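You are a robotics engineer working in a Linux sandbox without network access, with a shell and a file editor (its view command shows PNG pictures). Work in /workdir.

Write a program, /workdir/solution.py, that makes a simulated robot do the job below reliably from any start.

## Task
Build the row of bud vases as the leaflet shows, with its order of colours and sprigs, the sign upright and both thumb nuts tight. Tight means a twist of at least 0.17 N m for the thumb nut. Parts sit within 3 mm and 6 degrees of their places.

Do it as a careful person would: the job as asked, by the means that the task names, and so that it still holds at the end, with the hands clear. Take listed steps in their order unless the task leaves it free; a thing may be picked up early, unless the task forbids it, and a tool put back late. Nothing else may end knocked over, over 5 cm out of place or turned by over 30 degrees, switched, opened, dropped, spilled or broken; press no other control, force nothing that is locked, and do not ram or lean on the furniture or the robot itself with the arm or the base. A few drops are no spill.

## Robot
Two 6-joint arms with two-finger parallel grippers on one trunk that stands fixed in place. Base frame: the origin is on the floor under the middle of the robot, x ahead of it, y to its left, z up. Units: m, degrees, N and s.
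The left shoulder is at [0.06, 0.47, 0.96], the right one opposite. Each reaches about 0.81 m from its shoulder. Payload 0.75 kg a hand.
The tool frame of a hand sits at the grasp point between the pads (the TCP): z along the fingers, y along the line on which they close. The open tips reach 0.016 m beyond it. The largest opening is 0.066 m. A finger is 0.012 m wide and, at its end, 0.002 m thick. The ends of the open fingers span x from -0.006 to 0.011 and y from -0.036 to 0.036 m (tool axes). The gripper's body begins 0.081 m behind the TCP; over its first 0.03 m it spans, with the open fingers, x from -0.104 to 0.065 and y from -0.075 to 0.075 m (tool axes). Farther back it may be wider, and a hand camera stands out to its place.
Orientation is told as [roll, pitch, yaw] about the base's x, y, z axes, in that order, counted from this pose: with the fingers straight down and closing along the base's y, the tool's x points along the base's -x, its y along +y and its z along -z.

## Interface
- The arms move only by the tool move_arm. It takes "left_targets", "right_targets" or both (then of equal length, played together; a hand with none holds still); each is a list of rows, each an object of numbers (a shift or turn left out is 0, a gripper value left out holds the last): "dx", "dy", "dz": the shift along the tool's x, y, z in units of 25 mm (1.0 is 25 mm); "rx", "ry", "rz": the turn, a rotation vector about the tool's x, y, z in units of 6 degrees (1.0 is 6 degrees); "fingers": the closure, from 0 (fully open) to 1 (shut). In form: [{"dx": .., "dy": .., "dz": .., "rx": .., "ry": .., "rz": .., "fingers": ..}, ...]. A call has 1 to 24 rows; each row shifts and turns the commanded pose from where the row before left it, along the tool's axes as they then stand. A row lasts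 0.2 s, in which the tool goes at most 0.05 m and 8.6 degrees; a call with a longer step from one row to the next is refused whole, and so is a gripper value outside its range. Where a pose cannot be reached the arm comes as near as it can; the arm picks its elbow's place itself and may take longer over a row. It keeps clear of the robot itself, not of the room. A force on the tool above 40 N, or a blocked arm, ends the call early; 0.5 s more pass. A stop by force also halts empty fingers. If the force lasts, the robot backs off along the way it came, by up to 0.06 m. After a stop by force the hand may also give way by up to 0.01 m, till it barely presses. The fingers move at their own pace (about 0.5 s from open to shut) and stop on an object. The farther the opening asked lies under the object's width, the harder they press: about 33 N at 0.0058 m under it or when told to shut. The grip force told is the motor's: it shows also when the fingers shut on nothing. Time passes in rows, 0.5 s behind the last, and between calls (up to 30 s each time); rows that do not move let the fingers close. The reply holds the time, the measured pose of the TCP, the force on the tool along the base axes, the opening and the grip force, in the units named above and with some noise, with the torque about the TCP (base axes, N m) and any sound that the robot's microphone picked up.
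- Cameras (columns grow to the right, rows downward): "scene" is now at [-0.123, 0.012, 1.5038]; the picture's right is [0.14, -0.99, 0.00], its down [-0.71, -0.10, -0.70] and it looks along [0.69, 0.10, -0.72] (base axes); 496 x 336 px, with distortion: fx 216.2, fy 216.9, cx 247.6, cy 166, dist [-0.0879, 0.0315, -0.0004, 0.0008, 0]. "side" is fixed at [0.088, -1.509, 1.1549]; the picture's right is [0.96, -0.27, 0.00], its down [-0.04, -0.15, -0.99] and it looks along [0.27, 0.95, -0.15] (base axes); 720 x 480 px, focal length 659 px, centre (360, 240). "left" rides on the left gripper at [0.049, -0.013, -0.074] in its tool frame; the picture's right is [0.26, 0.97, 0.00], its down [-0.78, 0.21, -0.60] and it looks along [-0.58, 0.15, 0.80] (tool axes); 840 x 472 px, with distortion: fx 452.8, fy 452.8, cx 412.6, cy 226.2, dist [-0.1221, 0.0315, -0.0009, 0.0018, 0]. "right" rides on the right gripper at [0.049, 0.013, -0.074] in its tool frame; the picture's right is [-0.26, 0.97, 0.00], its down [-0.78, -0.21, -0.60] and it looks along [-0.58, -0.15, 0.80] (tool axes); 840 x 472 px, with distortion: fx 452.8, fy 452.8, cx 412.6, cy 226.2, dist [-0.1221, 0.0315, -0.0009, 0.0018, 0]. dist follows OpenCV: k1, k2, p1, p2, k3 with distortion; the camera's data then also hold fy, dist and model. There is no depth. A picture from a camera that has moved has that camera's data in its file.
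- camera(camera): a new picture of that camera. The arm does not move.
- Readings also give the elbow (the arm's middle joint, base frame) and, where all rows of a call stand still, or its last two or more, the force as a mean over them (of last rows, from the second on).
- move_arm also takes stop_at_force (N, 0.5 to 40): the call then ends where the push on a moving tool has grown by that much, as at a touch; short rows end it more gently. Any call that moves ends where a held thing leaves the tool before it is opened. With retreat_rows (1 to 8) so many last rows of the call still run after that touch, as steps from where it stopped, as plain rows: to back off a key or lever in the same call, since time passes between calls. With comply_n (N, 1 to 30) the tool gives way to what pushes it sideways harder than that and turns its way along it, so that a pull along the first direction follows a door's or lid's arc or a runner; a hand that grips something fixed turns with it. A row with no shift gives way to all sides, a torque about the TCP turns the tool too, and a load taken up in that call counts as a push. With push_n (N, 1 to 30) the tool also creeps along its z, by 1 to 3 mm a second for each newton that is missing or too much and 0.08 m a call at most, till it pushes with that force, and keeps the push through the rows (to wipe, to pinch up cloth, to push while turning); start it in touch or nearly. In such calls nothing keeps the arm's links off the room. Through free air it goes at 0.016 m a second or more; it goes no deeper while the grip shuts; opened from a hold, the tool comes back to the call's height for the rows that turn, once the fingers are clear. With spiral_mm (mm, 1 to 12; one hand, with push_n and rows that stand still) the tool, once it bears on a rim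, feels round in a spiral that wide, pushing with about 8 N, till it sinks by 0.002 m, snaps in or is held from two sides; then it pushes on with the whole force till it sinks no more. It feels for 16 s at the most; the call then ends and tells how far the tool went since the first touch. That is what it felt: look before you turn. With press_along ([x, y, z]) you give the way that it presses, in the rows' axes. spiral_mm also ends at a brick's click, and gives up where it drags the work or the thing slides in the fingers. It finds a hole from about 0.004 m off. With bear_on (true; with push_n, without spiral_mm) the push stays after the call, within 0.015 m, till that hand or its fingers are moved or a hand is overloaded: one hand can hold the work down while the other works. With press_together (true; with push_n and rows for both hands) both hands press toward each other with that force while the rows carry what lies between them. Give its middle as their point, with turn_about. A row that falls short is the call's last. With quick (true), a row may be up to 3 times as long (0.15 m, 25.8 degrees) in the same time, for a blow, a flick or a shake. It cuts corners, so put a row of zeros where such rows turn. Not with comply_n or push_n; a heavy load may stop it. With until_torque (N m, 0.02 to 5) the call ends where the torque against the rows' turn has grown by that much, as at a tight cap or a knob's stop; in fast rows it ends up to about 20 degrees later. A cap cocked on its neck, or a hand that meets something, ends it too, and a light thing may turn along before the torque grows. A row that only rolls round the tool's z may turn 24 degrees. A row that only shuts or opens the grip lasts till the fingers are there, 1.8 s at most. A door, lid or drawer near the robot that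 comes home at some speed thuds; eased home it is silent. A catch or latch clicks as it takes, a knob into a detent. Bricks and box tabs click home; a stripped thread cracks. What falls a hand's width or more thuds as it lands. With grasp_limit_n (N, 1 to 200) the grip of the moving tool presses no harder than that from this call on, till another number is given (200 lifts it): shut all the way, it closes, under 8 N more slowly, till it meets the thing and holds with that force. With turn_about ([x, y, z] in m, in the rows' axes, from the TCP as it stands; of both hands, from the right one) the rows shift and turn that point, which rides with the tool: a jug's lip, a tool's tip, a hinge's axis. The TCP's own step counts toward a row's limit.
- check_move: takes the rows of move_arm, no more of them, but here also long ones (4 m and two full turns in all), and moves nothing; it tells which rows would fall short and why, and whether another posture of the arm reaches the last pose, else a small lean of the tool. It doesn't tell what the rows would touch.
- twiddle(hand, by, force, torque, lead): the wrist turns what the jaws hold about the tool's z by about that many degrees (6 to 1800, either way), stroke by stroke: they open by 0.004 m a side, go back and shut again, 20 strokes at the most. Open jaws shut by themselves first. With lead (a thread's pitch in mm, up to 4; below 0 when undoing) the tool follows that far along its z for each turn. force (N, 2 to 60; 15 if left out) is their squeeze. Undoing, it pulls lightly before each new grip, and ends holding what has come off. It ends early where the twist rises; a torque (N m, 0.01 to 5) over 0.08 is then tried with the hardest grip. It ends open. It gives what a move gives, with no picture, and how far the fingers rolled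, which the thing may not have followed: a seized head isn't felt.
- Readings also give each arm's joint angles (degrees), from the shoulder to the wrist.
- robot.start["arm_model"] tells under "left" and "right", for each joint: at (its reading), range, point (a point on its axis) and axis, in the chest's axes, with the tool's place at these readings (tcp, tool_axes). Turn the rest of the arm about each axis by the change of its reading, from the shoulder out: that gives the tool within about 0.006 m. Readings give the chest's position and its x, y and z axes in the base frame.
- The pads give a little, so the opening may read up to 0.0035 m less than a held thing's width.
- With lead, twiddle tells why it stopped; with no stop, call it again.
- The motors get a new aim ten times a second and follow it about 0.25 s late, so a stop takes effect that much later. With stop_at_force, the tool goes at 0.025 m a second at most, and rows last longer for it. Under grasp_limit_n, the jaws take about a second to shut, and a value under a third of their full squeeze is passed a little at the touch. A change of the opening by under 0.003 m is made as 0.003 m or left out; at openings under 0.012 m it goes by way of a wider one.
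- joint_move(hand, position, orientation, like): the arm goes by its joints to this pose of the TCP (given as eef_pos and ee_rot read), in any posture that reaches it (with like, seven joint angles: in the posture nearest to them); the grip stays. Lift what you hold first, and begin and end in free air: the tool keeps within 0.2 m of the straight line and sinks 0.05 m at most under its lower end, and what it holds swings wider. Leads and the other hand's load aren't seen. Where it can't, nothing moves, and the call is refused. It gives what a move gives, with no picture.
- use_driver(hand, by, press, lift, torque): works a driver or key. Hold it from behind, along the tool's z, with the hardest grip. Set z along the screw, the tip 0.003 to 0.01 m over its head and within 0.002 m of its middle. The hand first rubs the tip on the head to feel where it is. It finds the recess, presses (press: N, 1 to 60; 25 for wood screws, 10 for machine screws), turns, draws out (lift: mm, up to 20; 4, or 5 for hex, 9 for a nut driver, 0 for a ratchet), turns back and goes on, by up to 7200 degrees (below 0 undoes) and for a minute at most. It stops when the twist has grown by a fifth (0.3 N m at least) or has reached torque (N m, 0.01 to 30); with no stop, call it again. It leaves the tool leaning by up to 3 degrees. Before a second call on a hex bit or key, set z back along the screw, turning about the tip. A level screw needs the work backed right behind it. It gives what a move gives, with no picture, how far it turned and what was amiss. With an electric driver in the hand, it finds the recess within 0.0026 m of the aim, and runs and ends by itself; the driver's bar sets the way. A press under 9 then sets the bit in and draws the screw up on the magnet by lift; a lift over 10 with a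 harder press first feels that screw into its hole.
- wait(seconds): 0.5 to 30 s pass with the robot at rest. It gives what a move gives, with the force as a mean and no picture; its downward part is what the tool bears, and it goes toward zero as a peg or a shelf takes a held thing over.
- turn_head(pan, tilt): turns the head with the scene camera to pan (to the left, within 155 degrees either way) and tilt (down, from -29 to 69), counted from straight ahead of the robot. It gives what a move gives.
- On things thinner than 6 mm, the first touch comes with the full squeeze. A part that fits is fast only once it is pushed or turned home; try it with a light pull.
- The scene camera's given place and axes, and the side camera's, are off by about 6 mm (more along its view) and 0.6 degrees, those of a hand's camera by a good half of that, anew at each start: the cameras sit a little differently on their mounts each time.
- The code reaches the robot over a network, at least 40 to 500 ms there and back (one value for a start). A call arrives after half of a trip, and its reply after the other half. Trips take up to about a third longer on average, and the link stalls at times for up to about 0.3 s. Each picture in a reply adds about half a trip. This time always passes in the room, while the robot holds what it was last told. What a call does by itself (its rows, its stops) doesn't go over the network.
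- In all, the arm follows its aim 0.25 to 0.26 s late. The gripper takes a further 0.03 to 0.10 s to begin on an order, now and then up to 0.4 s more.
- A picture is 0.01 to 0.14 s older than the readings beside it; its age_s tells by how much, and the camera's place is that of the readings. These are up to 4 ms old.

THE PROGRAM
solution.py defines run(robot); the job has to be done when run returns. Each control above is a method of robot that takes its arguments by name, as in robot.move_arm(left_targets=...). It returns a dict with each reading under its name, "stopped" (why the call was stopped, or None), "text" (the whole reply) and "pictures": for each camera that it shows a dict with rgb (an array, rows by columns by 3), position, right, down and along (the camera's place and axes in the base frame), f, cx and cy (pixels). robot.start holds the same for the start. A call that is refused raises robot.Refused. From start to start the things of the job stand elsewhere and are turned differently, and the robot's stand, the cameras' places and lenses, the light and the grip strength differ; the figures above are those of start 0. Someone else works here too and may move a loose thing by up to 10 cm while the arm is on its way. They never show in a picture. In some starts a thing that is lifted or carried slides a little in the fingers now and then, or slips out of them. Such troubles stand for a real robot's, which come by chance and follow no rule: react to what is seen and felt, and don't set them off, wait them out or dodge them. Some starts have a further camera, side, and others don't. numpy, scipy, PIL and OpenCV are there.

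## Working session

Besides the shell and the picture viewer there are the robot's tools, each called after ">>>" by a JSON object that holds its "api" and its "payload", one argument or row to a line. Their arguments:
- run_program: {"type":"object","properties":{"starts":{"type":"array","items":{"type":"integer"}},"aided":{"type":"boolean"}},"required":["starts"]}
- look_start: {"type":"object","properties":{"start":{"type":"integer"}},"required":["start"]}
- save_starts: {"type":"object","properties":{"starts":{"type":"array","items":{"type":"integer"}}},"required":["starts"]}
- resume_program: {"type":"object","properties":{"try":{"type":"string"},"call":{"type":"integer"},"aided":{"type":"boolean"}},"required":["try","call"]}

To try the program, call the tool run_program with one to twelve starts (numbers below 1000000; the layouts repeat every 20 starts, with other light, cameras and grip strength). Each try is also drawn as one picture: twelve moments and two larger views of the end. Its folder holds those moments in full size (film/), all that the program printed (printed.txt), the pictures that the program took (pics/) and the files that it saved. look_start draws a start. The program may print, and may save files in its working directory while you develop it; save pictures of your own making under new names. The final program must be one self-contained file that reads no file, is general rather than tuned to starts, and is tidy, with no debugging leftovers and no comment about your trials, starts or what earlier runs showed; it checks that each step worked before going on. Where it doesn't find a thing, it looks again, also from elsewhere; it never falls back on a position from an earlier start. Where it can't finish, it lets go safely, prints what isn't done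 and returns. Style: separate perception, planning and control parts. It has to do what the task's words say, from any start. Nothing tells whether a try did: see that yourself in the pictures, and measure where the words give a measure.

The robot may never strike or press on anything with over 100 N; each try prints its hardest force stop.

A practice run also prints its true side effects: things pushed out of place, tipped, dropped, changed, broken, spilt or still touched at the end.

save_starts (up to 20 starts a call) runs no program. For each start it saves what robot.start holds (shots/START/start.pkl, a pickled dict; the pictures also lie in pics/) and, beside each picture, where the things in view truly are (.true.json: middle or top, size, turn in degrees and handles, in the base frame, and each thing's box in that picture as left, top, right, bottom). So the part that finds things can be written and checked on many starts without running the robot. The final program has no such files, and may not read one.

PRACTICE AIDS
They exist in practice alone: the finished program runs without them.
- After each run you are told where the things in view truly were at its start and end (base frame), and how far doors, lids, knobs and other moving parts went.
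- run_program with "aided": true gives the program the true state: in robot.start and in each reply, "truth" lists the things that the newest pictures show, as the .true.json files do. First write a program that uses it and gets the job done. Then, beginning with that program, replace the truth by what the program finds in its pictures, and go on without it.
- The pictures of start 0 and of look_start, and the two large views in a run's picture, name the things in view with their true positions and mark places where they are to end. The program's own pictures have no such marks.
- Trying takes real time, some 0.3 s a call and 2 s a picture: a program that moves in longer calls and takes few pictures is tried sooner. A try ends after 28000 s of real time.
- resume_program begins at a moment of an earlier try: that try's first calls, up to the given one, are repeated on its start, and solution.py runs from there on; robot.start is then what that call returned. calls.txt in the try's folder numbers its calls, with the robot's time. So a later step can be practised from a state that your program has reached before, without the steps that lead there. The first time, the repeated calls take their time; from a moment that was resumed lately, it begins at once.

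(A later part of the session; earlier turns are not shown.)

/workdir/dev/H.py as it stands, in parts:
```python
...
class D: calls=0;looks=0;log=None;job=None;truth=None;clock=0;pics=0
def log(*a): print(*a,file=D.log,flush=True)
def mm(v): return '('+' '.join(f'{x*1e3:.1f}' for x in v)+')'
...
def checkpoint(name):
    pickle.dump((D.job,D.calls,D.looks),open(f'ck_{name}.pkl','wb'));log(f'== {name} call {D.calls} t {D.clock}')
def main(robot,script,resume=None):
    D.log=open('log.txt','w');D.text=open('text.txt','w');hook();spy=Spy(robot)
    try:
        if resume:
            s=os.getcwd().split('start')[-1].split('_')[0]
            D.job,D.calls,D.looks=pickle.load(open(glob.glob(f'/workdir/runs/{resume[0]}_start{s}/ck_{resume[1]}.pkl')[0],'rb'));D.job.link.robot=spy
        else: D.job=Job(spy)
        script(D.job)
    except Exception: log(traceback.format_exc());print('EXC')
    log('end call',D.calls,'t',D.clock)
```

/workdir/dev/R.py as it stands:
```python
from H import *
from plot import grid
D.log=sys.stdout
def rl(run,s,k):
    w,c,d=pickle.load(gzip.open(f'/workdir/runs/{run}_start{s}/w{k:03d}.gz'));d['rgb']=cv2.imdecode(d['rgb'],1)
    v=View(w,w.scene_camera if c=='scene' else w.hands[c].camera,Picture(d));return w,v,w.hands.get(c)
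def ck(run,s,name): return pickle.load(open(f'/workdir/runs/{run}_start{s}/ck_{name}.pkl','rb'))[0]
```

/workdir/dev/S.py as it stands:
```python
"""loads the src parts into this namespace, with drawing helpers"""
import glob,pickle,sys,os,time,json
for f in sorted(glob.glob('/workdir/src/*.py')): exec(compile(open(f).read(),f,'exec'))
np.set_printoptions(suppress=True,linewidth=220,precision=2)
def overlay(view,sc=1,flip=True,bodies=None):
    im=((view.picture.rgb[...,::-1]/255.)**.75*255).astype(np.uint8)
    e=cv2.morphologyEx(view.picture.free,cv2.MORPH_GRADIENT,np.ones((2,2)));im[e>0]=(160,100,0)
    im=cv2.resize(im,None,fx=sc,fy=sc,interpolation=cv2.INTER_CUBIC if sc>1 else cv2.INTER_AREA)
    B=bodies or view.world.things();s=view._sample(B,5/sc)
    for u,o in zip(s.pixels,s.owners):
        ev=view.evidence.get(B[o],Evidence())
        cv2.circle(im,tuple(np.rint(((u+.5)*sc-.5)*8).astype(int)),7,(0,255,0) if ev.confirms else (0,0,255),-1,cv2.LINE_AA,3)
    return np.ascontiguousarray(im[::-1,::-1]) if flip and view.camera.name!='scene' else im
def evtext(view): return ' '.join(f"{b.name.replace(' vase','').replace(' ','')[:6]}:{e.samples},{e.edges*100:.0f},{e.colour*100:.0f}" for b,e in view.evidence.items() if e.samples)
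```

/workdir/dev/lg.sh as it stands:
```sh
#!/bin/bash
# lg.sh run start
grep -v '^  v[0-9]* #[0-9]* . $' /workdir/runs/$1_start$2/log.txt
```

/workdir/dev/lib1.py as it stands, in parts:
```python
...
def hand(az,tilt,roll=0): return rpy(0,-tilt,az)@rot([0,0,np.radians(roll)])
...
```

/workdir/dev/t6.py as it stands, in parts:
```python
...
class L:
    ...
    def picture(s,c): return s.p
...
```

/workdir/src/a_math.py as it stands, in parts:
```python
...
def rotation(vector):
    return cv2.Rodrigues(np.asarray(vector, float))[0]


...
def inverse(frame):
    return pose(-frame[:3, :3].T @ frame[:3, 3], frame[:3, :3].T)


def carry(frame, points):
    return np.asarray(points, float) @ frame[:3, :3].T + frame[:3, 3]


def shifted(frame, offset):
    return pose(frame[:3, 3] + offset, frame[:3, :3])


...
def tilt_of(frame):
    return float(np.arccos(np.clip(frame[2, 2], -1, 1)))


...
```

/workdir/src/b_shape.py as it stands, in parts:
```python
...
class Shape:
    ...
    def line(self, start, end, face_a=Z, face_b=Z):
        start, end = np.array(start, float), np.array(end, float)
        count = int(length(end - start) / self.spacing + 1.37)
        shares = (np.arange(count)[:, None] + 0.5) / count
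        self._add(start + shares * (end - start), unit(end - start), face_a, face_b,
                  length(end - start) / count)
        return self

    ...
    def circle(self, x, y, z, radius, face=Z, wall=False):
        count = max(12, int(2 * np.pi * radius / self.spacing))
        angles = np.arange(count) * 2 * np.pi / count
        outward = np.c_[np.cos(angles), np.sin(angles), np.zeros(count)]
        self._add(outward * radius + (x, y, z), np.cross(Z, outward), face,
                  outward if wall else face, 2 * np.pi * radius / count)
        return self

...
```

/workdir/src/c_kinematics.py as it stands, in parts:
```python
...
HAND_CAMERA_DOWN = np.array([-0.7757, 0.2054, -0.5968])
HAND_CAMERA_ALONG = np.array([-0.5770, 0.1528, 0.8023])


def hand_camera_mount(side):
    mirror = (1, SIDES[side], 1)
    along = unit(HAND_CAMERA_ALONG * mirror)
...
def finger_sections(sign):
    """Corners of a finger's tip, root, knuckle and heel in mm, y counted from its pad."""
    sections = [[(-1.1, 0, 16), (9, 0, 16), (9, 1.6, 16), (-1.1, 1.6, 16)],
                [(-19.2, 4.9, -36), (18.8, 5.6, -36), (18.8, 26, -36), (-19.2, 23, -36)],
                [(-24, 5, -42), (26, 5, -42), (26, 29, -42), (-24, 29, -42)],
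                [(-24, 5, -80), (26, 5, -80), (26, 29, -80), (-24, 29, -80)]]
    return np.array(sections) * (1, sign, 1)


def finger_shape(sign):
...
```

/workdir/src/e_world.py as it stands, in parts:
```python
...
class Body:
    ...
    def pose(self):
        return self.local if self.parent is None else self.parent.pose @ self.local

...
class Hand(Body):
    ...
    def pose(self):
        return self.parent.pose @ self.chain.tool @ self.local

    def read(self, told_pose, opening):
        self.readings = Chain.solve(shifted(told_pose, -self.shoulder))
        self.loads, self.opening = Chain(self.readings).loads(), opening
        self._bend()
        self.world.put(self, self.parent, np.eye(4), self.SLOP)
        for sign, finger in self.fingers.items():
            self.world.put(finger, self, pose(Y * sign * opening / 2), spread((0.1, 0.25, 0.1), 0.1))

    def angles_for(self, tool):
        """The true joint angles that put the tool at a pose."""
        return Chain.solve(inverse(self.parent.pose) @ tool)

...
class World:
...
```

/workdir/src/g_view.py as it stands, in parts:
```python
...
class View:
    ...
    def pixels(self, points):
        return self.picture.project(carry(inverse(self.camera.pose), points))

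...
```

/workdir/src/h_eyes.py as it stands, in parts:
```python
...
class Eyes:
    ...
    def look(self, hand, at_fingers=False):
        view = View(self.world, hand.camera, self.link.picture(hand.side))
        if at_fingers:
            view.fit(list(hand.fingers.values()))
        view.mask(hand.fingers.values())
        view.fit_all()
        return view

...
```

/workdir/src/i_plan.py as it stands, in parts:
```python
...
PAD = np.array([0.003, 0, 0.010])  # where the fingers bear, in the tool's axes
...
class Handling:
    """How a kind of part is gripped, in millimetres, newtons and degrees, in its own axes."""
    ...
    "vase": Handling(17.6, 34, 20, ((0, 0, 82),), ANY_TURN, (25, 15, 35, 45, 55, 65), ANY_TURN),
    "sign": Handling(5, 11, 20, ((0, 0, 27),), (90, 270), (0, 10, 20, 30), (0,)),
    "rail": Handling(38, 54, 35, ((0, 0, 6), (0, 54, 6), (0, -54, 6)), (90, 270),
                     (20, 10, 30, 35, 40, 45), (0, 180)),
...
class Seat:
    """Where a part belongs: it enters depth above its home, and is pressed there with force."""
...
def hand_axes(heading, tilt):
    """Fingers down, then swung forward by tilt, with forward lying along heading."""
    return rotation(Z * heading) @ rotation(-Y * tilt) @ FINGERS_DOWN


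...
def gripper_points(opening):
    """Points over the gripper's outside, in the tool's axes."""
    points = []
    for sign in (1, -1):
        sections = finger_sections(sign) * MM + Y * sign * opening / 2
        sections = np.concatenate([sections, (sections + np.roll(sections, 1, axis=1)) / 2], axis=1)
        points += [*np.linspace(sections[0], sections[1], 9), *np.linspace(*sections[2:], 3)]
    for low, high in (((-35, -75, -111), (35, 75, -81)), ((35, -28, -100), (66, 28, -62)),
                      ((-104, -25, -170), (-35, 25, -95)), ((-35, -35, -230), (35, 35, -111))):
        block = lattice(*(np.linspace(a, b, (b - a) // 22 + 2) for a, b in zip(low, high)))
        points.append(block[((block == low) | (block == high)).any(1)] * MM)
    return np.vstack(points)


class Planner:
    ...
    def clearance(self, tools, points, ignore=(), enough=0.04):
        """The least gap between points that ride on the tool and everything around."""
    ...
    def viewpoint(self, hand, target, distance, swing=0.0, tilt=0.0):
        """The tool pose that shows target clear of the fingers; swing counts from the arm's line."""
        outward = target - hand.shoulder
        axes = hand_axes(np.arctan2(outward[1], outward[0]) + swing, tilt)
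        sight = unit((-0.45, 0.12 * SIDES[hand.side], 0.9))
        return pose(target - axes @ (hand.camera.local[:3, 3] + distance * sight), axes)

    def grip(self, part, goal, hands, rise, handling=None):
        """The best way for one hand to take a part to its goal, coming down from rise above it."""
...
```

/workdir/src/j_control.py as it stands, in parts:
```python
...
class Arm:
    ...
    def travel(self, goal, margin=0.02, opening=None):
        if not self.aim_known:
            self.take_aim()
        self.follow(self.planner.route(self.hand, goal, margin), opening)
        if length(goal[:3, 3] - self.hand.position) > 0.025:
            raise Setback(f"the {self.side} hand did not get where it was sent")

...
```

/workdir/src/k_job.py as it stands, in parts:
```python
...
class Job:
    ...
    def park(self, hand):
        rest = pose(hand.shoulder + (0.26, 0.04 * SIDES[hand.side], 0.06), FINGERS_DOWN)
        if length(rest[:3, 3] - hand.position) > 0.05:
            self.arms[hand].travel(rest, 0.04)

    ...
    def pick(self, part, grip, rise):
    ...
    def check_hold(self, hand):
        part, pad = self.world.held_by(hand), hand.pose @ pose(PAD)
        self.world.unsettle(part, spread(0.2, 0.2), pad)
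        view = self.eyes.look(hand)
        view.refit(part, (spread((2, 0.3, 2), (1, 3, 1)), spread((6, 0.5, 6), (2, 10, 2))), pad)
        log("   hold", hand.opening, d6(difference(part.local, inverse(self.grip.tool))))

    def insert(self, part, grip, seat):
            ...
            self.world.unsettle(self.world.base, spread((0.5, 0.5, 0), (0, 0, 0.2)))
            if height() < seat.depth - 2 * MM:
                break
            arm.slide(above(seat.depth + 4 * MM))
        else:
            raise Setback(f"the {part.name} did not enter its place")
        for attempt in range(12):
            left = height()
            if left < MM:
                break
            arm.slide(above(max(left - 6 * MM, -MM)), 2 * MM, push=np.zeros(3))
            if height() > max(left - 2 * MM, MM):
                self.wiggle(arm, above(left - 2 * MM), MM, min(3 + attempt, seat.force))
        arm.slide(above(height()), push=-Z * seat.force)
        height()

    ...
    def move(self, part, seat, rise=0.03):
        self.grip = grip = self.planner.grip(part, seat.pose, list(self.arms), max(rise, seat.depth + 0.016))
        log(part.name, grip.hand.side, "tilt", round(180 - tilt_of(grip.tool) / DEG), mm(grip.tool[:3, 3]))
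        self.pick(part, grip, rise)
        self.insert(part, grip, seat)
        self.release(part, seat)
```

```bash
cd /workdir; dev/lg.sh 008 3 | cut -c1-150 | head -120; ls runs/008_start3/film; tail -3 runs/008_start3/text.txt | cut -c1-900
```

```text
== survey call 34 t 100.5
post right tilt 15 (0.3 0.0 76.4)
   hold 0.0168 (2.3 -0.0 -0.1)(-0.1 1.1 0.1)
   hold 0.0168 (1.7 -0.1 0.3)(-0.1 0.8 -0.2)
   hold 0.0168 (1.6 0.0 0.5)(-0.3 0.8 -0.4)
   at (-0.0 0.0 15.2)(0.1 -0.2 -0.0) [1.1, 1.2, 3.2]
   at (-0.0 0.0 15.2)(0.1 -0.2 -0.0) [1.1, 1.2, 3.2]
   at (-0.0 0.0 15.2)(0.1 -0.2 -0.0) [1.1, 1.2, 3.2]
   at (-0.5 -0.1 8.3)(-0.0 -0.0 0.0) [-1.5, -1.5, 2.4]
   at (-0.5 -0.1 8.3)(-0.0 -0.0 0.0) [-1.5, -1.5, 2.4]
   at (0.0 0.1 2.1)(0.1 -0.0 0.0) [-1.2, -1.2, 2.8]
   at (0.0 0.1 2.1)(0.1 -0.0 0.0) [-1.2, -1.2, 2.8]
   at (0.1 0.2 -0.7)(-0.0 -0.0 0.1) [-2.3, -2.1, 6.3]
   at (0.1 0.2 -0.7)(-0.0 -0.0 0.1) [-2.3, -2.1, 6.3]
   at (0.1 0.2 -0.7)(-0.0 -0.0 0.1) [-2.3, -2.1, 6.3]
   at (0.2 0.1 -0.8)(0.1 -0.0 -0.4) [4.9, 4.6, 13.3]
   released (0.1 -0.1 0.1)(-0.0 0.1 -0.3) Evidence(samples=126, edges=np.float64(0.8071989565305585), colour=0.5837436515971288)
post right tilt 15 (0.3 0.0 76.4)
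   hold 0.0171 (1.2 -0.2 0.1)(-0.2 0.9 -0.5)
   hold 0.0168 (0.7 -0.2 0.5)(-0.3 0.8 -0.7)
   hold 0.0168 (0.5 -0.3 0.7)(-0.3 0.8 -0.6)
   at (0.7 -0.6 -0.4)(-0.3 0.0 -0.0) [-7.6, -8.8, 2.1]
   at (0.7 -0.6 -0.4)(-0.3 0.0 -0.0) [-7.6, -8.8, 2.1]
   at (0.7 -0.6 -0.4)(-0.3 0.0 -0.0) [-7.6, -8.8, 2.1]
   at (0.7 -0.6 -0.4)(-0.3 0.0 -0.0) [-7.6, -8.8, 2.1]
   at (0.7 0.1 -0.2)(-0.1 0.0 -0.0) [3.1, 6.1, -4.4]
   released (-0.0 -0.5 -0.6)(0.2 0.1 0.1) Evidence(samples=124, edges=np.float64(0.8114639969138645), colour=0.664044243359555)
post left tilt 15 (-0.3 0.0 76.4)
   hold 0.0168 (-1.9 -0.7 0.5)(0.5 -0.4 -0.5)
   hold 0.0168 (-1.9 -0.8 0.6)(0.7 -0.2 -0.2)
   hold 0.0168 (-1.8 -1.0 0.7)(0.9 -0.2 0.1)
   at (1.1 -1.1 16.4)(-0.3 -0.5 -0.1) [1.3, -2.7, 4.7]
   at (-0.7 -0.2 17.5)(0.1 0.1 0.0) [8.8, -7.6, -3.2]
   at (-0.0 -1.0 16.4)(-0.3 -0.3 0.1) [1.4, -0.7, 4.1]
   at (-0.9 -1.1 15.3)(-0.2 -0.1 0.2) [5.5, -2.7, -5.2]
   at (-0.9 -1.1 15.3)(-0.2 -0.1 0.2) [5.5, -2.7, -5.2]
   at (-1.5 -0.9 8.8)(-0.1 -0.3 0.0) [-5.1, 3.3, 2.8]
   at (-1.5 -0.9 8.8)(-0.1 -0.3 0.0) [-5.1, 3.3, 2.8]
   at (-1.3 -1.0 2.8)(-0.2 0.1 0.2) [-5.5, 3.6, 2.4]
   at (-1.3 -1.0 2.8)(-0.2 0.1 0.2) [-5.5, 3.6, 2.4]
   at (-0.6 -1.0 -0.0)(-0.2 0.1 0.1) [-5.3, 2.3, 2.6]
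   at (-0.6 -1.0 -0.0)(-0.2 0.1 0.1) [-5.3, 2.3, 2.6]
   at (-0.6 -1.0 -0.0)(-0.2 0.1 0.1) [-5.3, 2.3, 2.6]
   at (-0.4 -0.9 -0.1)(-0.2 0.0 0.2) [-1.2, 0.9, 12.7]
   released (-1.9 -1.1 0.8)(-0.9 1.1 1.2) Evidence(samples=133, edges=np.float64(0.769668919071668), colour=0.4796124712669986)
== posts call 128 t 280.1
red vase left tilt 25 (-1.5 0.4 92.3)
   hold 0.0171 (-2.1 -1.0 0.3)(0.4 -0.7 -0.6)
   hold 0.0171 (-2.2 -1.1 0.2)(0.5 -0.9 -0.7)
   hold 0.0171 (-2.2 -1.1 0.1)(0.5 -0.9 -0.8)
   at (0.2 -0.7 7.8)(-0.0 -0.1 0.0) [0.2, -0.2, 3.6]
   at (-1.6 1.0 4.6)(0.3 0.4 0.1) [9.3, -7.6, -3.4]
   at (-1.6 1.0 4.6)(0.3 0.4 0.1) [9.3, -7.6, -3.4]
   at (0.9 -0.3 1.0)(0.0 0.1 0.1) [-2.3, 1.3, 4.0]
   at (0.9 -0.3 1.0)(0.0 0.1 0.1) [-2.3, 1.3, 4.0]
   at (1.3 -0.6 1.0)(0.1 0.0 0.1) [-1.7, 1.6, 5.7]
   at (0.7 -0.8 0.9)(-0.1 0.0 -0.1) [0.1, 0.5, 7.6]
   at (0.7 -0.8 0.9)(-0.1 0.0 -0.1) [0.1, 0.5, 7.6]
   at (-0.0 0.1 0.8)(0.1 0.2 0.1) [4.2, -3.7, -0.7]
   released (0.5 0.4 0.1)(-0.1 0.1 -0.0) Evidence(samples=84, edges=np.float64(0.809323265053751), colour=0.8780378307997294)
orange vase left tilt 15 (0.3 -0.2 92.4)
  v36 #154 l base:93,75,28
   hold 0.0174 (0.3 -0.0 0.1)(0.3 0.0 -0.7)
  v39 #164 l base:57,80,29
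   hold 0.0174 (0.3 -0.1 0.0)(0.3 0.0 -0.7)
   hold 0.0174 (0.2 -0.2 0.0)(0.4 -0.0 -0.8)
   at (-0.0 -0.8 7.7)(-0.1 -0.1 -0.1) [0.3, 0.0, 3.7]
   at (-1.9 0.9 2.0)(0.4 0.3 -0.2) [0.1, -1.2, 0.4]
   at (-1.9 0.9 2.0)(0.4 0.3 -0.2) [0.1, -1.2, 0.4]
   at (0.2 -0.5 1.0)(0.1 -0.1 -0.1) [-1.0, 0.0, 5.7]
   at (1.1 -0.8 0.7)(-0.0 -0.0 -0.0) [1.3, -1.1, 7.2]
   at (1.1 -0.8 0.7)(-0.0 -0.0 -0.0) [1.3, -1.1, 7.2]
   at (0.1 0.4 0.7)(0.1 0.1 0.1) [1.8, -1.9, -1.4]
   released (0.4 0.7 0.2)(-0.1 0.2 0.0) Evidence(samples=101, edges=np.float64(0.8218552390038492), colour=0.8332021826989262)
white vase left tilt 25 (-1.5 0.4 92.3)
   hold 0.0165 (0.3 -0.3 -0.7)(0.1 -0.0 -0.1)
   hold 0.0165 (0.1 -0.2 -0.7)(-0.0 -0.1 -0.0)
   hold 0.0165 (0.2 -0.2 -0.7)(0.0 -0.2 -0.0)
   at (-1.5 0.5 5.1)(0.2 0.3 -0.0) [-1.8, 2.1, 2.0]
   at (-1.5 0.5 5.1)(0.2 0.3 -0.0) [-1.8, 2.1, 2.0]
   at (-1.5 0.5 5.1)(0.2 0.3 -0.0) [-1.8, 2.1, 2.0]
   at (-0.7 0.2 1.3)(0.1 0.2 0.0) [-1.3, 1.7, 5.1]
   at (-0.7 0.2 1.3)(0.1 0.2 0.0) [-1.3, 1.7, 5.1]
   at (-0.6 -0.0 1.3)(0.1 0.1 0.0) [-3.4, 5.3, 4.6]
   at (-0.3 -0.3 1.2)(-0.1 0.2 0.2) [-6.3, 5.4, 6.4]
   at (-0.2 -0.1 1.2)(0.1 0.1 0.0) [-6.4, 2.9, 6.3]
   at (0.6 -2.0 1.4)(-0.2 0.2 0.1) [2.7, -2.0, 9.2]
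   at (0.5 -1.8 1.5)(-0.3 0.1 0.1) [8.4, -10.3, -2.0]
   at (-0.1 -0.2 1.0)(-0.1 0.2 0.0) [1.1, -2.7, 9.8]
   at (-0.2 -0.3 1.1)(0.1 0.1 0.2) [-3.7, 4.6, 6.1]
   at (0.1 -1.3 1.3)(-0.0 0.3 -0.1) [-0.6, -1.2, 9.5]
   at (0.1 -1.6 1.2)(0.2 0.0 0.2) [3.5, -2.4, -3.0]
   at (0.0 -1.3 1.0)(-0.1 0.3 -0.0) [1.5, -1.8, 9.7]
   at (0.0 -1.3 1.0)(-0.1 0.3 -0.0) [1.5, -1.8, 9.7]
   at (-0.2 -0.9 1.0)(0.1 0.1 0.0) [9.5, -9.7, 0.1]
   released (0.5 -0.1 0.3)(0.1 0.2 0.0) Evidence(samples=84, edges=np.float64(0.8325388634878844), colour=0.9121193325783187)
green vase left tilt 25 (-1.1 1.1 92.3)
   hold 0.0171 (0.1 -0.6 0.8)(0.1 -0.6 -0.4)
   hold 0.0171 (0.1 -0.6 0.7)(0.1 -0.6 -0.4)
   hold 0.0171 (0.1 -0.7 0.8)(0.1 -0.7 -0.4)
   at (-1.0 -0.3 5.3)(0.1 0.1 -0.4) [-4.9, 3.5, 2.7]
   at (-1.0 -0.3 5.3)(0.1 0.1 -0.4) [-4.9, 3.5, 2.7]
   at (-1.0 -0.3 5.3)(0.1 0.1 -0.4) [-4.9, 3.5, 2.7]
   at (-0.2 -0.8 1.8)(-0.0 -0.1 -0.2) [-3.0, 2.4, 3.8]
   at (-0.2 -0.8 1.8)(-0.0 -0.1 -0.2) [-3.0, 2.4, 3.8]
   at (0.0 -0.9 1.8)(-0.0 -0.1 -0.2) [-3.8, 3.1, 4.1]
   at (-0.8 -1.4 1.1)(-0.3 0.0 -0.1) [4.2, -6.9, 7.7]
   at (-1.0 -1.4 1.1)(-0.3 0.1 -0.1) [-5.8, 4.7, 1.2]
   at (-0.7 -1.3 1.1)(-0.2 0.1 -0.2) [-7.4, 8.1, 7.4]
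   at (-0.1 -1.9 1.2)(-0.4 -0.0 -0.3) [1.7, -4.6, 6.1]
   at (-0.4 -1.3 1.2)(-0.1 -0.0 -0.2) [-8.7, 8.0, 7.2]
   at (-0.3 -1.5 1.2)(-0.3 0.2 0.0) [-4.7, 4.1, 4.1]
   at (-0.5 -0.9 1.1)(-0.1 -0.0 -0.2) [-4.5, 2.5, 7.6]
   at (-0.2 -1.4 1.2)(-0.4 0.1 -0.0) [0.3, -2.4, 6.4]
   at (-0.6 -1.0 1.2)(-0.3 0.1 -0.4) [-2.2, 0.5, 7.5]
   at (0.2 -2.1 1.1)(-0.5 -0.2 -0.3) [7.4, -7.5, 6.3]
   at (-0.8 -0.7 1.0)(-0.3 0.0 -0.3) [1.1, -3.2, 8.1]
   at (-0.0 -1.3 1.2)(-0.5 0.0 0.0) [-2.0, 2.3, 0.6]
   at (-0.3 -0.5 1.0)(-0.3 0.1 -0.4) [-1.5, 0.1, 8.3]
   at (-0.3 -0.5 1.0)(-0.3 0.1 -0.4) [-1.5, 0.1, 8.3]
00_0s.png
01_24s.png
02_65s.png
03_96s.png
04_126s.png
05_181s.png
06_225s.png
07_310s.png
08_383s.png
09_479s.png
10_658s.png
11_708s.png
330 move_arm clock: 705.3 | left_eef_pos: [0.4624, -0.1121, 0.8537] | left_ee_rot: [4.4, -43.3, -65.3] | left_force: [1.1, -3.6, -2.2] | left_mean force: [-0.19, -0.39, -1.56] | left_wrist_torque: [0.15, 0.12, 0.06] | left_grip_width: 0.0336 | left_grasp_force: 0.0 | left_joint angles: [54.5, 55.8, 0.0, 49.7, 5.9, 31.2, -13.0] | left_elbow: [0.224, 0.241, 1.0791] | right_eef_pos: [0.3167, -0.5095, 1.02] | right_ee_rot: [-1.6, -0.5, 0.7] | right_force: [0.6, -0.3, -0.2] | right_mean force: [0.21, 0.11, 0.02] | right_wrist_torque: [-0.02, 0.02, -0.01] | right_grip_width: 0.036 | right_grasp_force: 0.1 | right_joint angles: [-7.6, -18.6, 0.0, 117.0, -1.5, 81.0, -8.1] | right_elbow: [0.0211, -0.4649, 1.2632] | left joints allow a turn about the tool's z of: [160.0, -190.0] | chest position: [0.0001, 0.0003, 0.9601] | chest axes: [[1.0, 0.0, 0.0], [0.0, 1.0, 0.0], [0.0, 0.0, 1.0]] | head pan,
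331 move_arm clock: 707.6 | left_eef_pos: [0.4459, -0.0841, 0.8938] | left_ee_rot: [4.6, -43.7, -65.7] | left_force: [9.1, -15.5, -1.9] | left_wrist_torque: [0.12, 0.12, 0.03] | left_grip_width: 0.0336 | left_grasp_force: 0.0 | left_joint angles: [54.2, 44.5, 0.0, 64.0, 7.2, 28.0, -14.8] | left_elbow: [0.2079, 0.2649, 1.1319] | right_eef_pos: [0.3167, -0.5095, 1.02] | right_ee_rot: [-1.6, -0.5, 0.7] | right_force: [-0.3, 0.2, 0.4] | right_wrist_torque: [0.0, -0.01, -0.04] | right_grip_width: 0.036 | right_grasp_force: 0.1 | right_joint angles: [-7.6, -18.6, 0.0, 117.0, -1.5, 81.0, -8.1] | right_elbow: [0.0211, -0.4649, 1.2632] | left joints allow a turn about the tool's z of: [160.0, -190.0] | chest position: [0.0001, 0.0003, 0.9601] | chest axes: [[1.0, 0.0, 0.0], [0.0, 1.0, 0.0], [0.0, 0.0, 1.0]] | head pan, tilt: [0.0, 48.0]
332 camera taken
```

```bash
cd /workdir; cat > solution.py <<'E'
import sys; sys.path.insert(0,'/workdir/dev')
from H import *
def script(j):
    w=j.world;L,R=w.hands['left'],w.hands['right'];aL,aR=j.arms[L],j.arms[R]
    j.park(R)
    P=np.array([.33,.12,.95])
    aL.travel(pose(P,hand_axes(-60*DEG,0)),opening=.03)
    aR.travel(j.planner.viewpoint(R,P+Z*.07,.27,0,63*DEG),opening=.066)
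    for h,t in ((-115,0),(-25,0),(65,0),(-70,0),(20,0)):
        aL.travel(pose(P,hand_axes(h*DEG,t*DEG)));j.eyes.look(R)
def run(robot): main(robot,script,('008','survey'))
E
```

```text
(no output)
```

>>> {"api": "resume_program", "payload": {
  "try": "008_start3",
  "call": 34
}}

```text
start 3: the program ran to its end; ended at 175 s after 21 calls; force stops 0; side effects: none; picture: runs/009_start3/film.png
truly, at the start (base frame, m): vase stand base middle [0.457, 0.022, 0.761], turned -90.0 degrees; square post middle [0.492, -0.243, 0.799], turned -90.0 degrees; square post middle [0.492, -0.323, 0.799], turned -90.0 degrees; red bud vase middle [0.582, 0.277, 0.796], turned -90.0 degrees; money plant sprig middle [0.656, -0.235, 0.835], turned -90.0 degrees; orange bud vase middle [0.497, 0.277, 0.796], turned -40.0 degrees; yellow silk flower middle [0.58, -0.231, 0.824], turned -90.0 degrees; white bud vase middle [0.582, 0.342, 0.796], turned 10.0 degrees; money plant sprig middle [0.656, -0.295, 0.835], turned -90.0 degrees; green bud vase middle [0.497, 0.407, 0.796], turned 60.0 degrees; yellow silk flower middle [0.58, -0.291, 0.824], turned -90.0 degrees; blue bud vase middle [0.582, 0.407, 0.796], turned 110.0 degrees; money plant sprig middle [0.656, -0.355, 0.835], turned -90.0 degrees; purple bud vase middle [0.497, 0.342, 0.796], turned 160.0 degrees; yellow silk flower middle [0.58, -0.351, 0.824], turned -90.0 degrees; neck rail middle [0.587, 0.022, 0.768], turned -90.0 degrees
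truly, at the end (base frame, m): vase stand base middle [0.457, 0.022, 0.761], turned -90.0 degrees; square post middle [0.492, -0.243, 0.799], turned -90.0 degrees; square post middle [0.492, -0.323, 0.799], turned -90.0 degrees; red bud vase middle [0.582, 0.277, 0.796], turned -90.0 degrees; money plant sprig middle [0.656, -0.235, 0.835], turned -90.0 degrees; orange bud vase middle [0.497, 0.277, 0.796], turned -40.0 degrees; yellow silk flower middle [0.58, -0.231, 0.824], turned -90.0 degrees; white bud vase middle [0.582, 0.342, 0.796], turned 10.0 degrees; money plant sprig middle [0.656, -0.295, 0.835], turned -90.0 degrees; green bud vase middle [0.497, 0.407, 0.796], turned 60.0 degrees; yellow silk flower middle [0.58, -0.291, 0.824], turned -90.0 degrees; blue bud vase middle [0.582, 0.407, 0.796], turned 110.0 degrees; money plant sprig middle [0.656, -0.355, 0.835], turned -90.0 degrees; purple bud vase middle [0.497, 0.342, 0.796], turned 160.0 degrees; yellow silk flower middle [0.58, -0.351, 0.824], turned -90.0 degrees; neck rail middle [0.587, 0.022, 0.768], turned -90.0 degrees
```

```bash
cd /workdir; cat runs/009_start3/log.txt; cat > dev/g1.py <<'E'
from R import *
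ims=[]
for k in range(12,16):
    w,v,h=rl('009',3,k);L=w.hands['left']
    im=((v.picture.rgb[...,::-1]/255.)**.55*255).astype(np.uint8).copy()
    for u in v.pixels(carry(L.pose,gripper_points(L.opening))):
        cv2.circle(im,tuple(np.rint(u).astype(int)),1,(0,0,255),-1)
    ims.append(im[::-1,::-1][:,100:740])
cv2.imwrite('m.png',np.vstack([np.hstack(ims[:2]),np.hstack(ims[2:])]))
E
cd dev; python3 g1.py
```

```text
  v12 #43 r 
  v13 #46 r green:13,6,8
  v14 #49 r 
  v15 #52 r 
  v16 #55 r 
end call 55 t 174.6
```

View /workdir/dev/m.png

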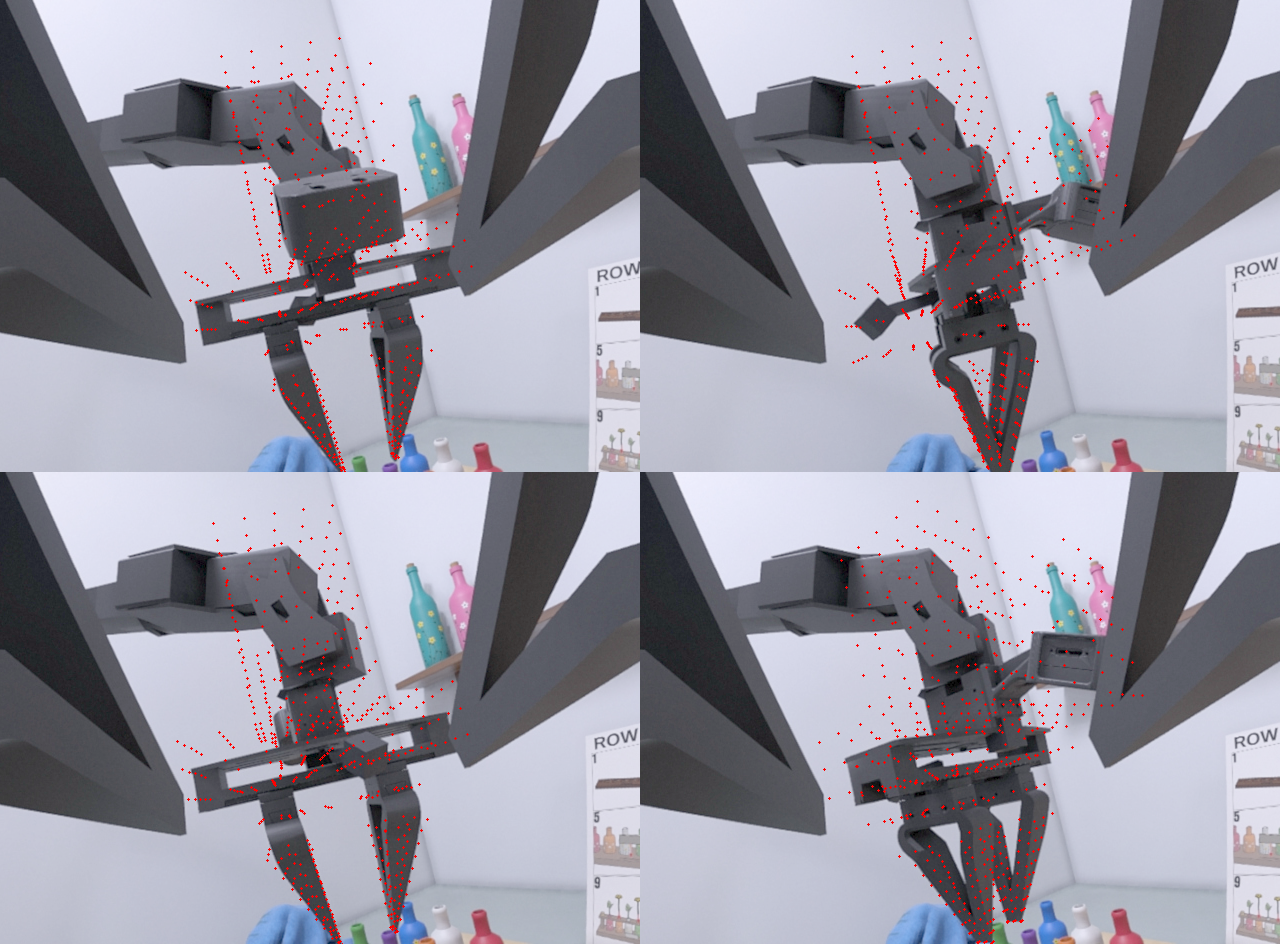

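```bash
cd /workdir; cat > dev/g2.py <<'E'
from R import *
ims=[]
S_=4
for k,axis,val,lo,hi in ((13,1,None,-120,80),(14,0,None,-80,80)):
    w,v,h=rl('009',3,k);L=w.hands['left']
    eye=carry(inverse(L.pose),v.camera.position)*1e3;print(eye,L.opening)
    val=np.sign(eye[axis])*(28 if axis==1 else 15)
    a,z=np.meshgrid(np.arange(lo,hi,1/S_),np.arange(-170,25,1/S_))
    P=np.stack([a,a*0+val,z] if axis==1 else [a*0+val,a,z],-1)*MM
    u=v.pixels(carry(L.pose,P.reshape(-1,3))).reshape(*a.shape,2).astype(np.float32)
    im=((v.picture.rgb[...,::-1]/255.)**.55*255).astype(np.uint8).copy()
    r=cv2.remap(im,u,None,cv2.INTER_CUBIC)
    for g in range(lo,hi,20):
        cv2.line(r,((g-lo)*S_,0),((g-lo)*S_,999),(0,200,255),1);cv2.putText(r,str(g),((g-lo)*S_+2,12),0,.4,(0,0,255))
    for g in range(-160,25,20):
        cv2.line(r,(0,(g+170)*S_),(999,(g+170)*S_),(0,200,255),1);cv2.putText(r,str(g),(2,(g+170)*S_-2),0,.4,(0,0,255))
    ims.append(r)
cv2.imwrite('m.png',np.hstack(ims))
E
cd dev; python3 g2.py
```

```text
[  30.65 -269.35  -71.67] 0.03
[266.67  29.95 -70.26] 0.03
```

View /workdir/dev/m.png

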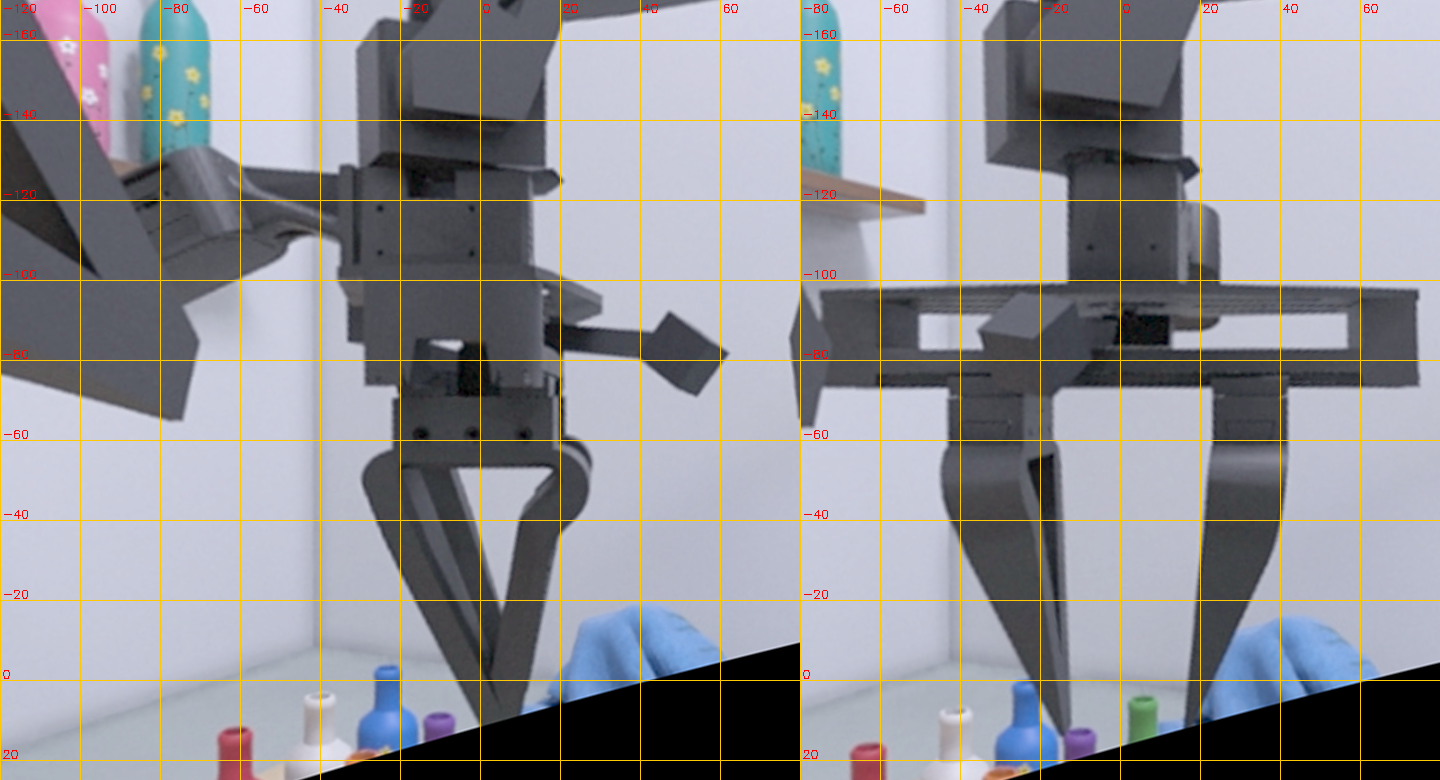

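```bash
cd /workdir; python3 - <<'E'
import re
def sub(f,a,b):
    s=open(f).read();assert a in s,(f,a);open(f,'w').write(s.replace(a,b))
sub('src/c_kinematics.py','''                [(-24, 5, -42), (26, 5, -42), (26, 29, -42), (-24, 29, -42)],
                [(-24, 5, -80), (26, 5, -80), (26, 29, -80), (-24, 29, -80)]]''','''                [(-27, 6, -46), (27, 6, -46), (27, 27.5, -46), (-27, 27.5, -46)],
                [(-25, 7, -70), (25, 7, -70), (25, 27.5, -70), (-25, 27.5, -70)]]''')
sub('src/c_kinematics.py','''HAND_CAMERA_ALONG = np.array([-0.5770, 0.1528, 0.8023])
''','''HAND_CAMERA_ALONG = np.array([-0.5770, 0.1528, 0.8023])
# Least and greatest corners, in mm along the tool's axes: slide, camera, bracket and wrist.
GRIPPER_BLOCKS = (((-28, -75, -100), (20, 75, -73)), ((20, -24, -92), (63, 24, -70)),
                  ((-104, -25, -135), (-35, 25, -85)), ((-35, -30, -230), (28, 30, -100)))
''')
sub('src/i_plan.py','''    for low, high in (((-35, -75, -111), (35, 75, -81)), ((35, -28, -100), (66, 28, -62)),
                      ((-104, -25, -170), (-35, 25, -95)), ((-35, -35, -230), (35, 35, -111))):
''','''    for low, high in GRIPPER_BLOCKS:
''')
sub('src/i_plan.py','''"sign": Handling(5, 11, 20, ((0, 0, 27),), (90, 270), (0, 10, 20, 30), (0,)),''','''"sign": Handling(5, 12, 20, ((0, 0, 27),), (90, 270), (15, 8, 0, 22, 30), (0,)),''')
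sub('src/k_job.py','''            if left < MM:
''','''            if left < 1.8 * MM:
''')
sub('src/k_job.py','''max(left - 2 * MM, MM)''','''max(left - 2 * MM, 1.8 * MM)''')
E
cat > dev/sub.py <<'E'
def sub(f,a,b):
    f='/workdir/'+f;s=open(f).read();assert s.count(a)==1,(f,s.count(a),a);open(f,'w').write(s.replace(a,b))
E
cat > dev/t7.py <<'E'
from R import *
j=ck('008',3,'vases');w=j.world
for lean in (0,3,5):
    t=time.time();g=j.planner.grip(w.sign,w.base.at(SLOT_X,0,16)@pose(axes=rotation(-Y*lean*DEG)),list(j.arms),.024)
    print(lean,g and (g.hand.side,180-tilt_of(g.tool)/DEG),time.time()-t)
    for tl in (0,8,15,22,30):
        T=w.base.at(SLOT_X,0,16)@pose(axes=rotation(-Y*lean*DEG))@pose((0,0,.027),hand_axes(270*DEG,tl*DEG))@pose(-PAD)
        print('  ',tl,round(j.planner.clearance([T],gripper_points(.012),[w.sign])*1e3,1),w.hands['left'].angles_for(T)/DEG)
L=w.hands['left']
for y in (0,54,81,108):
  for tl in (20,30,40,45,50,55):
    T=pose((0,y*MM,.007),hand_axes(270*DEG,tl*DEG))@pose(-PAD)
    A,B=w.rail.pose@T,w.base.at(12,0,88.5)@T
    print(y,tl,[round(j.planner.clearance([Q],gripper_points(.05),[w.rail])*1e3,1) for Q in (A,B)],L.angles_for(A)/DEG,L.angles_for(B)/DEG)
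E
cd dev; python3 t7.py
```

```text
0 ('left', 0.0) 0.07289385795593262
   0 1.6 [-50.95  60.14  41.57  -0.01  78.6   38.8 ]
   8 1.3 [-49.08  53.51  54.99  -5.7   65.82  42.73]
   15 -0.9 [-47.35  49.5   63.85 -12.08  56.36  48.18]
   22 -1.4 [-45.55  46.62  71.14 -20.46  48.25  56.  ]
   30 -2.3 [-43.46  44.53  78.03 -33.36  41.02  68.61]
3 ('left', 7.999999999999972) 0.07413125038146973
   0 5.5 [-51.91  57.58  46.7    2.45  74.19  37.21]
   8 3.3 [-50.05  51.57  58.86  -3.19  61.84  41.22]
   15 2.0 [-48.3   47.83  67.19  -9.68  52.41  46.89]
   22 0.0 [-46.48  45.14  74.13 -18.47  44.26  55.25]
   30 -1.0 [-44.33  43.23  80.69 -32.51  37.06  69.16]
5 ('left', 0.0) 0.07567691802978516
   0 7.3 [-52.57  56.12  49.71   4.18  71.5   35.96]
   8 5.2 [-50.71  50.42  61.25  -1.38  59.29  40.  ]
   15 3.9 [-48.95  46.81  69.29  -7.92  49.85  45.8 ]
   22 1.6 [-47.11  44.24  76.02 -16.99  41.63  54.53]
   30 0.9 [-44.93  42.43  82.4  -31.89  34.4   69.42]
0 20 [np.float64(13.3), np.float64(15.3)] [-35.79  78.51  11.23 -16.33  78.98  55.65] [-42.89  50.07  53.23 -16.09  63.94  52.31]
0 30 [np.float64(12.8), np.float64(15.5)] [-33.33  79.85  11.23 -25.74  73.31  60.61] [-40.29  45.73  64.5  -28.32  53.06  63.32]
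0 40 [np.float64(12.5), np.float64(8.8)] [-30.98  81.77  11.23 -36.2   68.43  66.93] [-37.75  43.6   72.85 -44.55  46.13  78.77]
0 45 [np.float64(12.5), np.float64(9.5)] [-29.88  82.94  11.23 -41.85  66.41  70.6 ] [-36.54  43.24  76.16 -53.89  44.41  87.84]
0 50 [np.float64(12.5), np.float64(8.0)] [-28.84  81.55  16.65 -48.75  62.89  76.86] [-35.39  43.32  78.97 -63.54  43.98  97.26]
0 55 [np.float64(4.0), np.float64(1.0)] [-27.88  78.66  25.33 -57.09  59.37  85.51] [-34.32  43.81  81.27 -72.94  44.8  106.45]
54 20 [np.float64(13.3), np.float64(15.4)] [-31.75  78.48  11.23 -17.06  80.17  59.57] [-38.58  41.74  68.97 -18.23  58.07  59.31]
54 30 [np.float64(12.8), np.float64(16.4)] [-29.05  75.4   20.27 -27.38  71.11  66.78] [-35.63  39.04  77.13 -31.79  50.07  71.85]
54 40 [np.float64(12.5), np.float64(8.9)] [-26.48  69.08  37.09 -41.01  60.89  79.86] [-32.74  37.99  83.56 -48.62  45.8   88.12]
54 45 [np.float64(12.5), np.float64(9.6)] [-25.28  68.26  41.2  -48.21  58.74  86.37] [-31.37  38.07  86.17 -57.67  45.33  97.01]
54 50 [np.float64(12.5), np.float64(8.0)] [-24.15  68.17  44.1  -55.47  57.8   92.84] [-30.07  38.53  88.38 -66.57  46.01 105.81]
54 55 [np.float64(12.6), np.float64(1.3)] [-23.11  68.66  46.06 -62.56  57.87  99.03] [-28.87  39.37  90.18 -74.9   47.74 114.07]
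81 20 [np.float64(10.9), np.float64(9.5)] [-29.58  78.46  11.23 -17.42  80.83  61.66] [-36.21  38.46  75.06 -19.26  56.12  62.86]
81 30 [np.float64(10.3), np.float64(9.1)] [-26.77  67.43  36.4  -29.36  65.    73.1 ] [-33.06  36.28  82.24 -33.32  49.31  76.03]
81 40 [np.float64(10.2), np.float64(9.0)] [-24.09  64.96  45.52 -42.9   59.2   85.13] [-29.99  35.66  87.97 -50.12  46.21  92.4 ]
81 45 [np.float64(10.0), np.float64(5.8)] [-22.83  64.76  48.42 -49.97  58.03  91.42] [-28.54  35.92  90.29 -58.85  46.26 101.05]
81 50 [np.float64(8.5), np.float64(5.3)] [-21.66  65.09  50.52 -57.    57.83  97.61] [-27.17  36.55  92.25 -67.27  47.38 109.43]
81 55 [np.float64(7.1), np.float64(3.9)] [-20.59  65.88  51.92 -63.78  58.5  103.46] [-25.9   37.55  93.84 -75.05  49.45 117.21]
108 20 [np.float64(-0.4), np.float64(15.7)] [-27.32  67.28  33.77 -18.64  70.71  67.5 ] [-33.68  35.56  80.36 -20.26  54.63  66.47]
108 30 [np.float64(-0.9), np.float64(15.8)] [-24.38  63.14  45.09 -30.77  62.34  77.77] [-30.34  33.84  86.73 -34.66  48.94  80.14]
108 40 [np.float64(-1.2), np.float64(15.4)] [-21.6   61.94  51.72 -44.3   58.49  89.65] [-27.09  33.6   91.83 -51.23  46.92  96.41]
108 45 [np.float64(-1.2), np.float64(15.3)] [-20.3   62.11  53.93 -51.21  58.    95.74] [-25.55  34.03  93.89 -59.57  47.43 104.74]
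108 50 [np.float64(-1.2), np.float64(15.1)] [-19.09  62.71  55.51 -57.97  58.37 101.65] [-24.1   34.82  95.62 -67.49  48.92 112.69]
108 55 [np.float64(-1.1), np.float64(15.5)] [-17.98  63.71  56.51 -64.42  59.5  107.17] [-22.77  35.97  97.01 -74.72  51.27 119.99]
```

```bash
cd /workdir; python3 - <<'E'
import sys;sys.path.insert(0,'dev')
from sub import sub
sub('src/i_plan.py','(15, 8, 0, 22, 30)','(8, 0, 15, 22, 30)')
sub('src/i_plan.py','((0, 0, 6), (0, 54, 6), (0, -54, 6))','((0, 0, 8), (0, 54, 8), (0, -54, 8))')
sub('dev/H.py',"D.job.link.robot=spy","D.job.link.robot=spy;refresh(D.job.world)")
sub('dev/H.py',"def main(","""def refresh(w):
    new={b.name:b.shape for b in World().bodies if b.kind!='finger'}
    for b in w.bodies:
        if b.name in new: b.shape=new[b.name]
    for h in w.hands.values():
        for s,f in h.fingers.items(): f.shape=finger_shape(s)
def main(""")
E
cat > solution.py <<'E'
import sys; sys.path.insert(0,'/workdir/dev')
from H import *
def seat(c,x,y,z,d,f,lean=0): return Seat(c,pose(np.array([x,y,z])*MM,rotation(-Y*lean*DEG)),d*MM,f)
def script(j):
    w=j.world;L=w.hands['left'];a=j.arms[L]
    j.move(w.sign,seat(w.base,SLOT_X,0,14,10,5,4),.02);checkpoint('sign')
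    s=seat(w.base,ROW_X,0,88.5,20.5,5)
    j.grip=g=j.planner.grip(w.rail,s.pose,[L],.03);log(180-tilt_of(g.tool)/DEG,mm(g.tool[:3,3]))
    j.pick(w.rail,g,.03);checkpoint('rail')
    a.travel(shifted(s.pose@g.turn,Z*.035)@inverse(w.rail.local));j.check_hold(L);checkpoint('over')
def run(robot): main(robot,script,('008','vases'))
E
```

```text
(no output)
```

>>> {"api": "resume_program", "payload": {
  "try": "008_start3",
  "call": 332
}}

```text
start 3: the program ran to its end; ended at 801 s after 46 calls; force stops 0; side effects: vr rail is still touched; picture: runs/010_start3/film.png
truly, at the start (base frame, m): vase stand base middle [0.457, 0.022, 0.761], turned -90.0 degrees; square post middle [0.492, -0.243, 0.799], turned -90.0 degrees; square post middle [0.492, -0.323, 0.799], turned -90.0 degrees; red bud vase middle [0.582, 0.277, 0.796], turned -90.0 degrees; money plant sprig middle [0.656, -0.235, 0.835], turned -90.0 degrees; orange bud vase middle [0.497, 0.277, 0.796], turned -40.0 degrees; yellow silk flower middle [0.58, -0.231, 0.824], turned -90.0 degrees; white bud vase middle [0.582, 0.342, 0.796], turned 10.0 degrees; money plant sprig middle [0.656, -0.295, 0.835], turned -90.0 degrees; green bud vase middle [0.497, 0.407, 0.796], turned 60.0 degrees; yellow silk flower middle [0.58, -0.291, 0.824], turned -90.0 degrees; blue bud vase middle [0.582, 0.407, 0.796], turned 110.0 degrees; money plant sprig middle [0.656, -0.355, 0.835], turned -90.0 degrees; purple bud vase middle [0.497, 0.342, 0.796], turned 160.0 degrees; yellow silk flower middle [0.58, -0.351, 0.824], turned -90.0 degrees; neck rail middle [0.587, 0.022, 0.768], turned -90.0 degrees
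truly, at the end (base frame, m): vase stand base middle [0.458, 0.022, 0.761], turned -90.0 degrees; square post middle [0.469, 0.199, 0.805], turned 90.0 degrees; square post middle [0.47, -0.155, 0.805], turned -90.0 degrees; red bud vase middle [0.469, 0.158, 0.811], turned -131.0 degrees; money plant sprig middle [0.656, -0.235, 0.835], turned -90.0 degrees; orange bud vase middle [0.47, 0.104, 0.811], turned -57.0 degrees; yellow silk flower middle [0.58, -0.23, 0.824], turned -90.0 degrees; white bud vase middle [0.47, 0.049, 0.811], turned -36.0 degrees; money plant sprig middle [0.656, -0.295, 0.835], turned -90.0 degrees; green bud vase middle [0.47, -0.005, 0.811], turned 51.0 degrees; yellow silk flower middle [0.58, -0.29, 0.824], turned -90.0 degrees; blue bud vase middle [0.471, -0.059, 0.811], turned 82.0 degrees; money plant sprig middle [0.656, -0.355, 0.835], turned -90.0 degrees; purple bud vase middle [0.47, -0.112, 0.811], turned -172.0 degrees; yellow silk flower middle [0.58, -0.35, 0.824], turned -90.0 degrees; neck rail middle [0.473, 0.02, 0.879], turned -90.0 degrees
```

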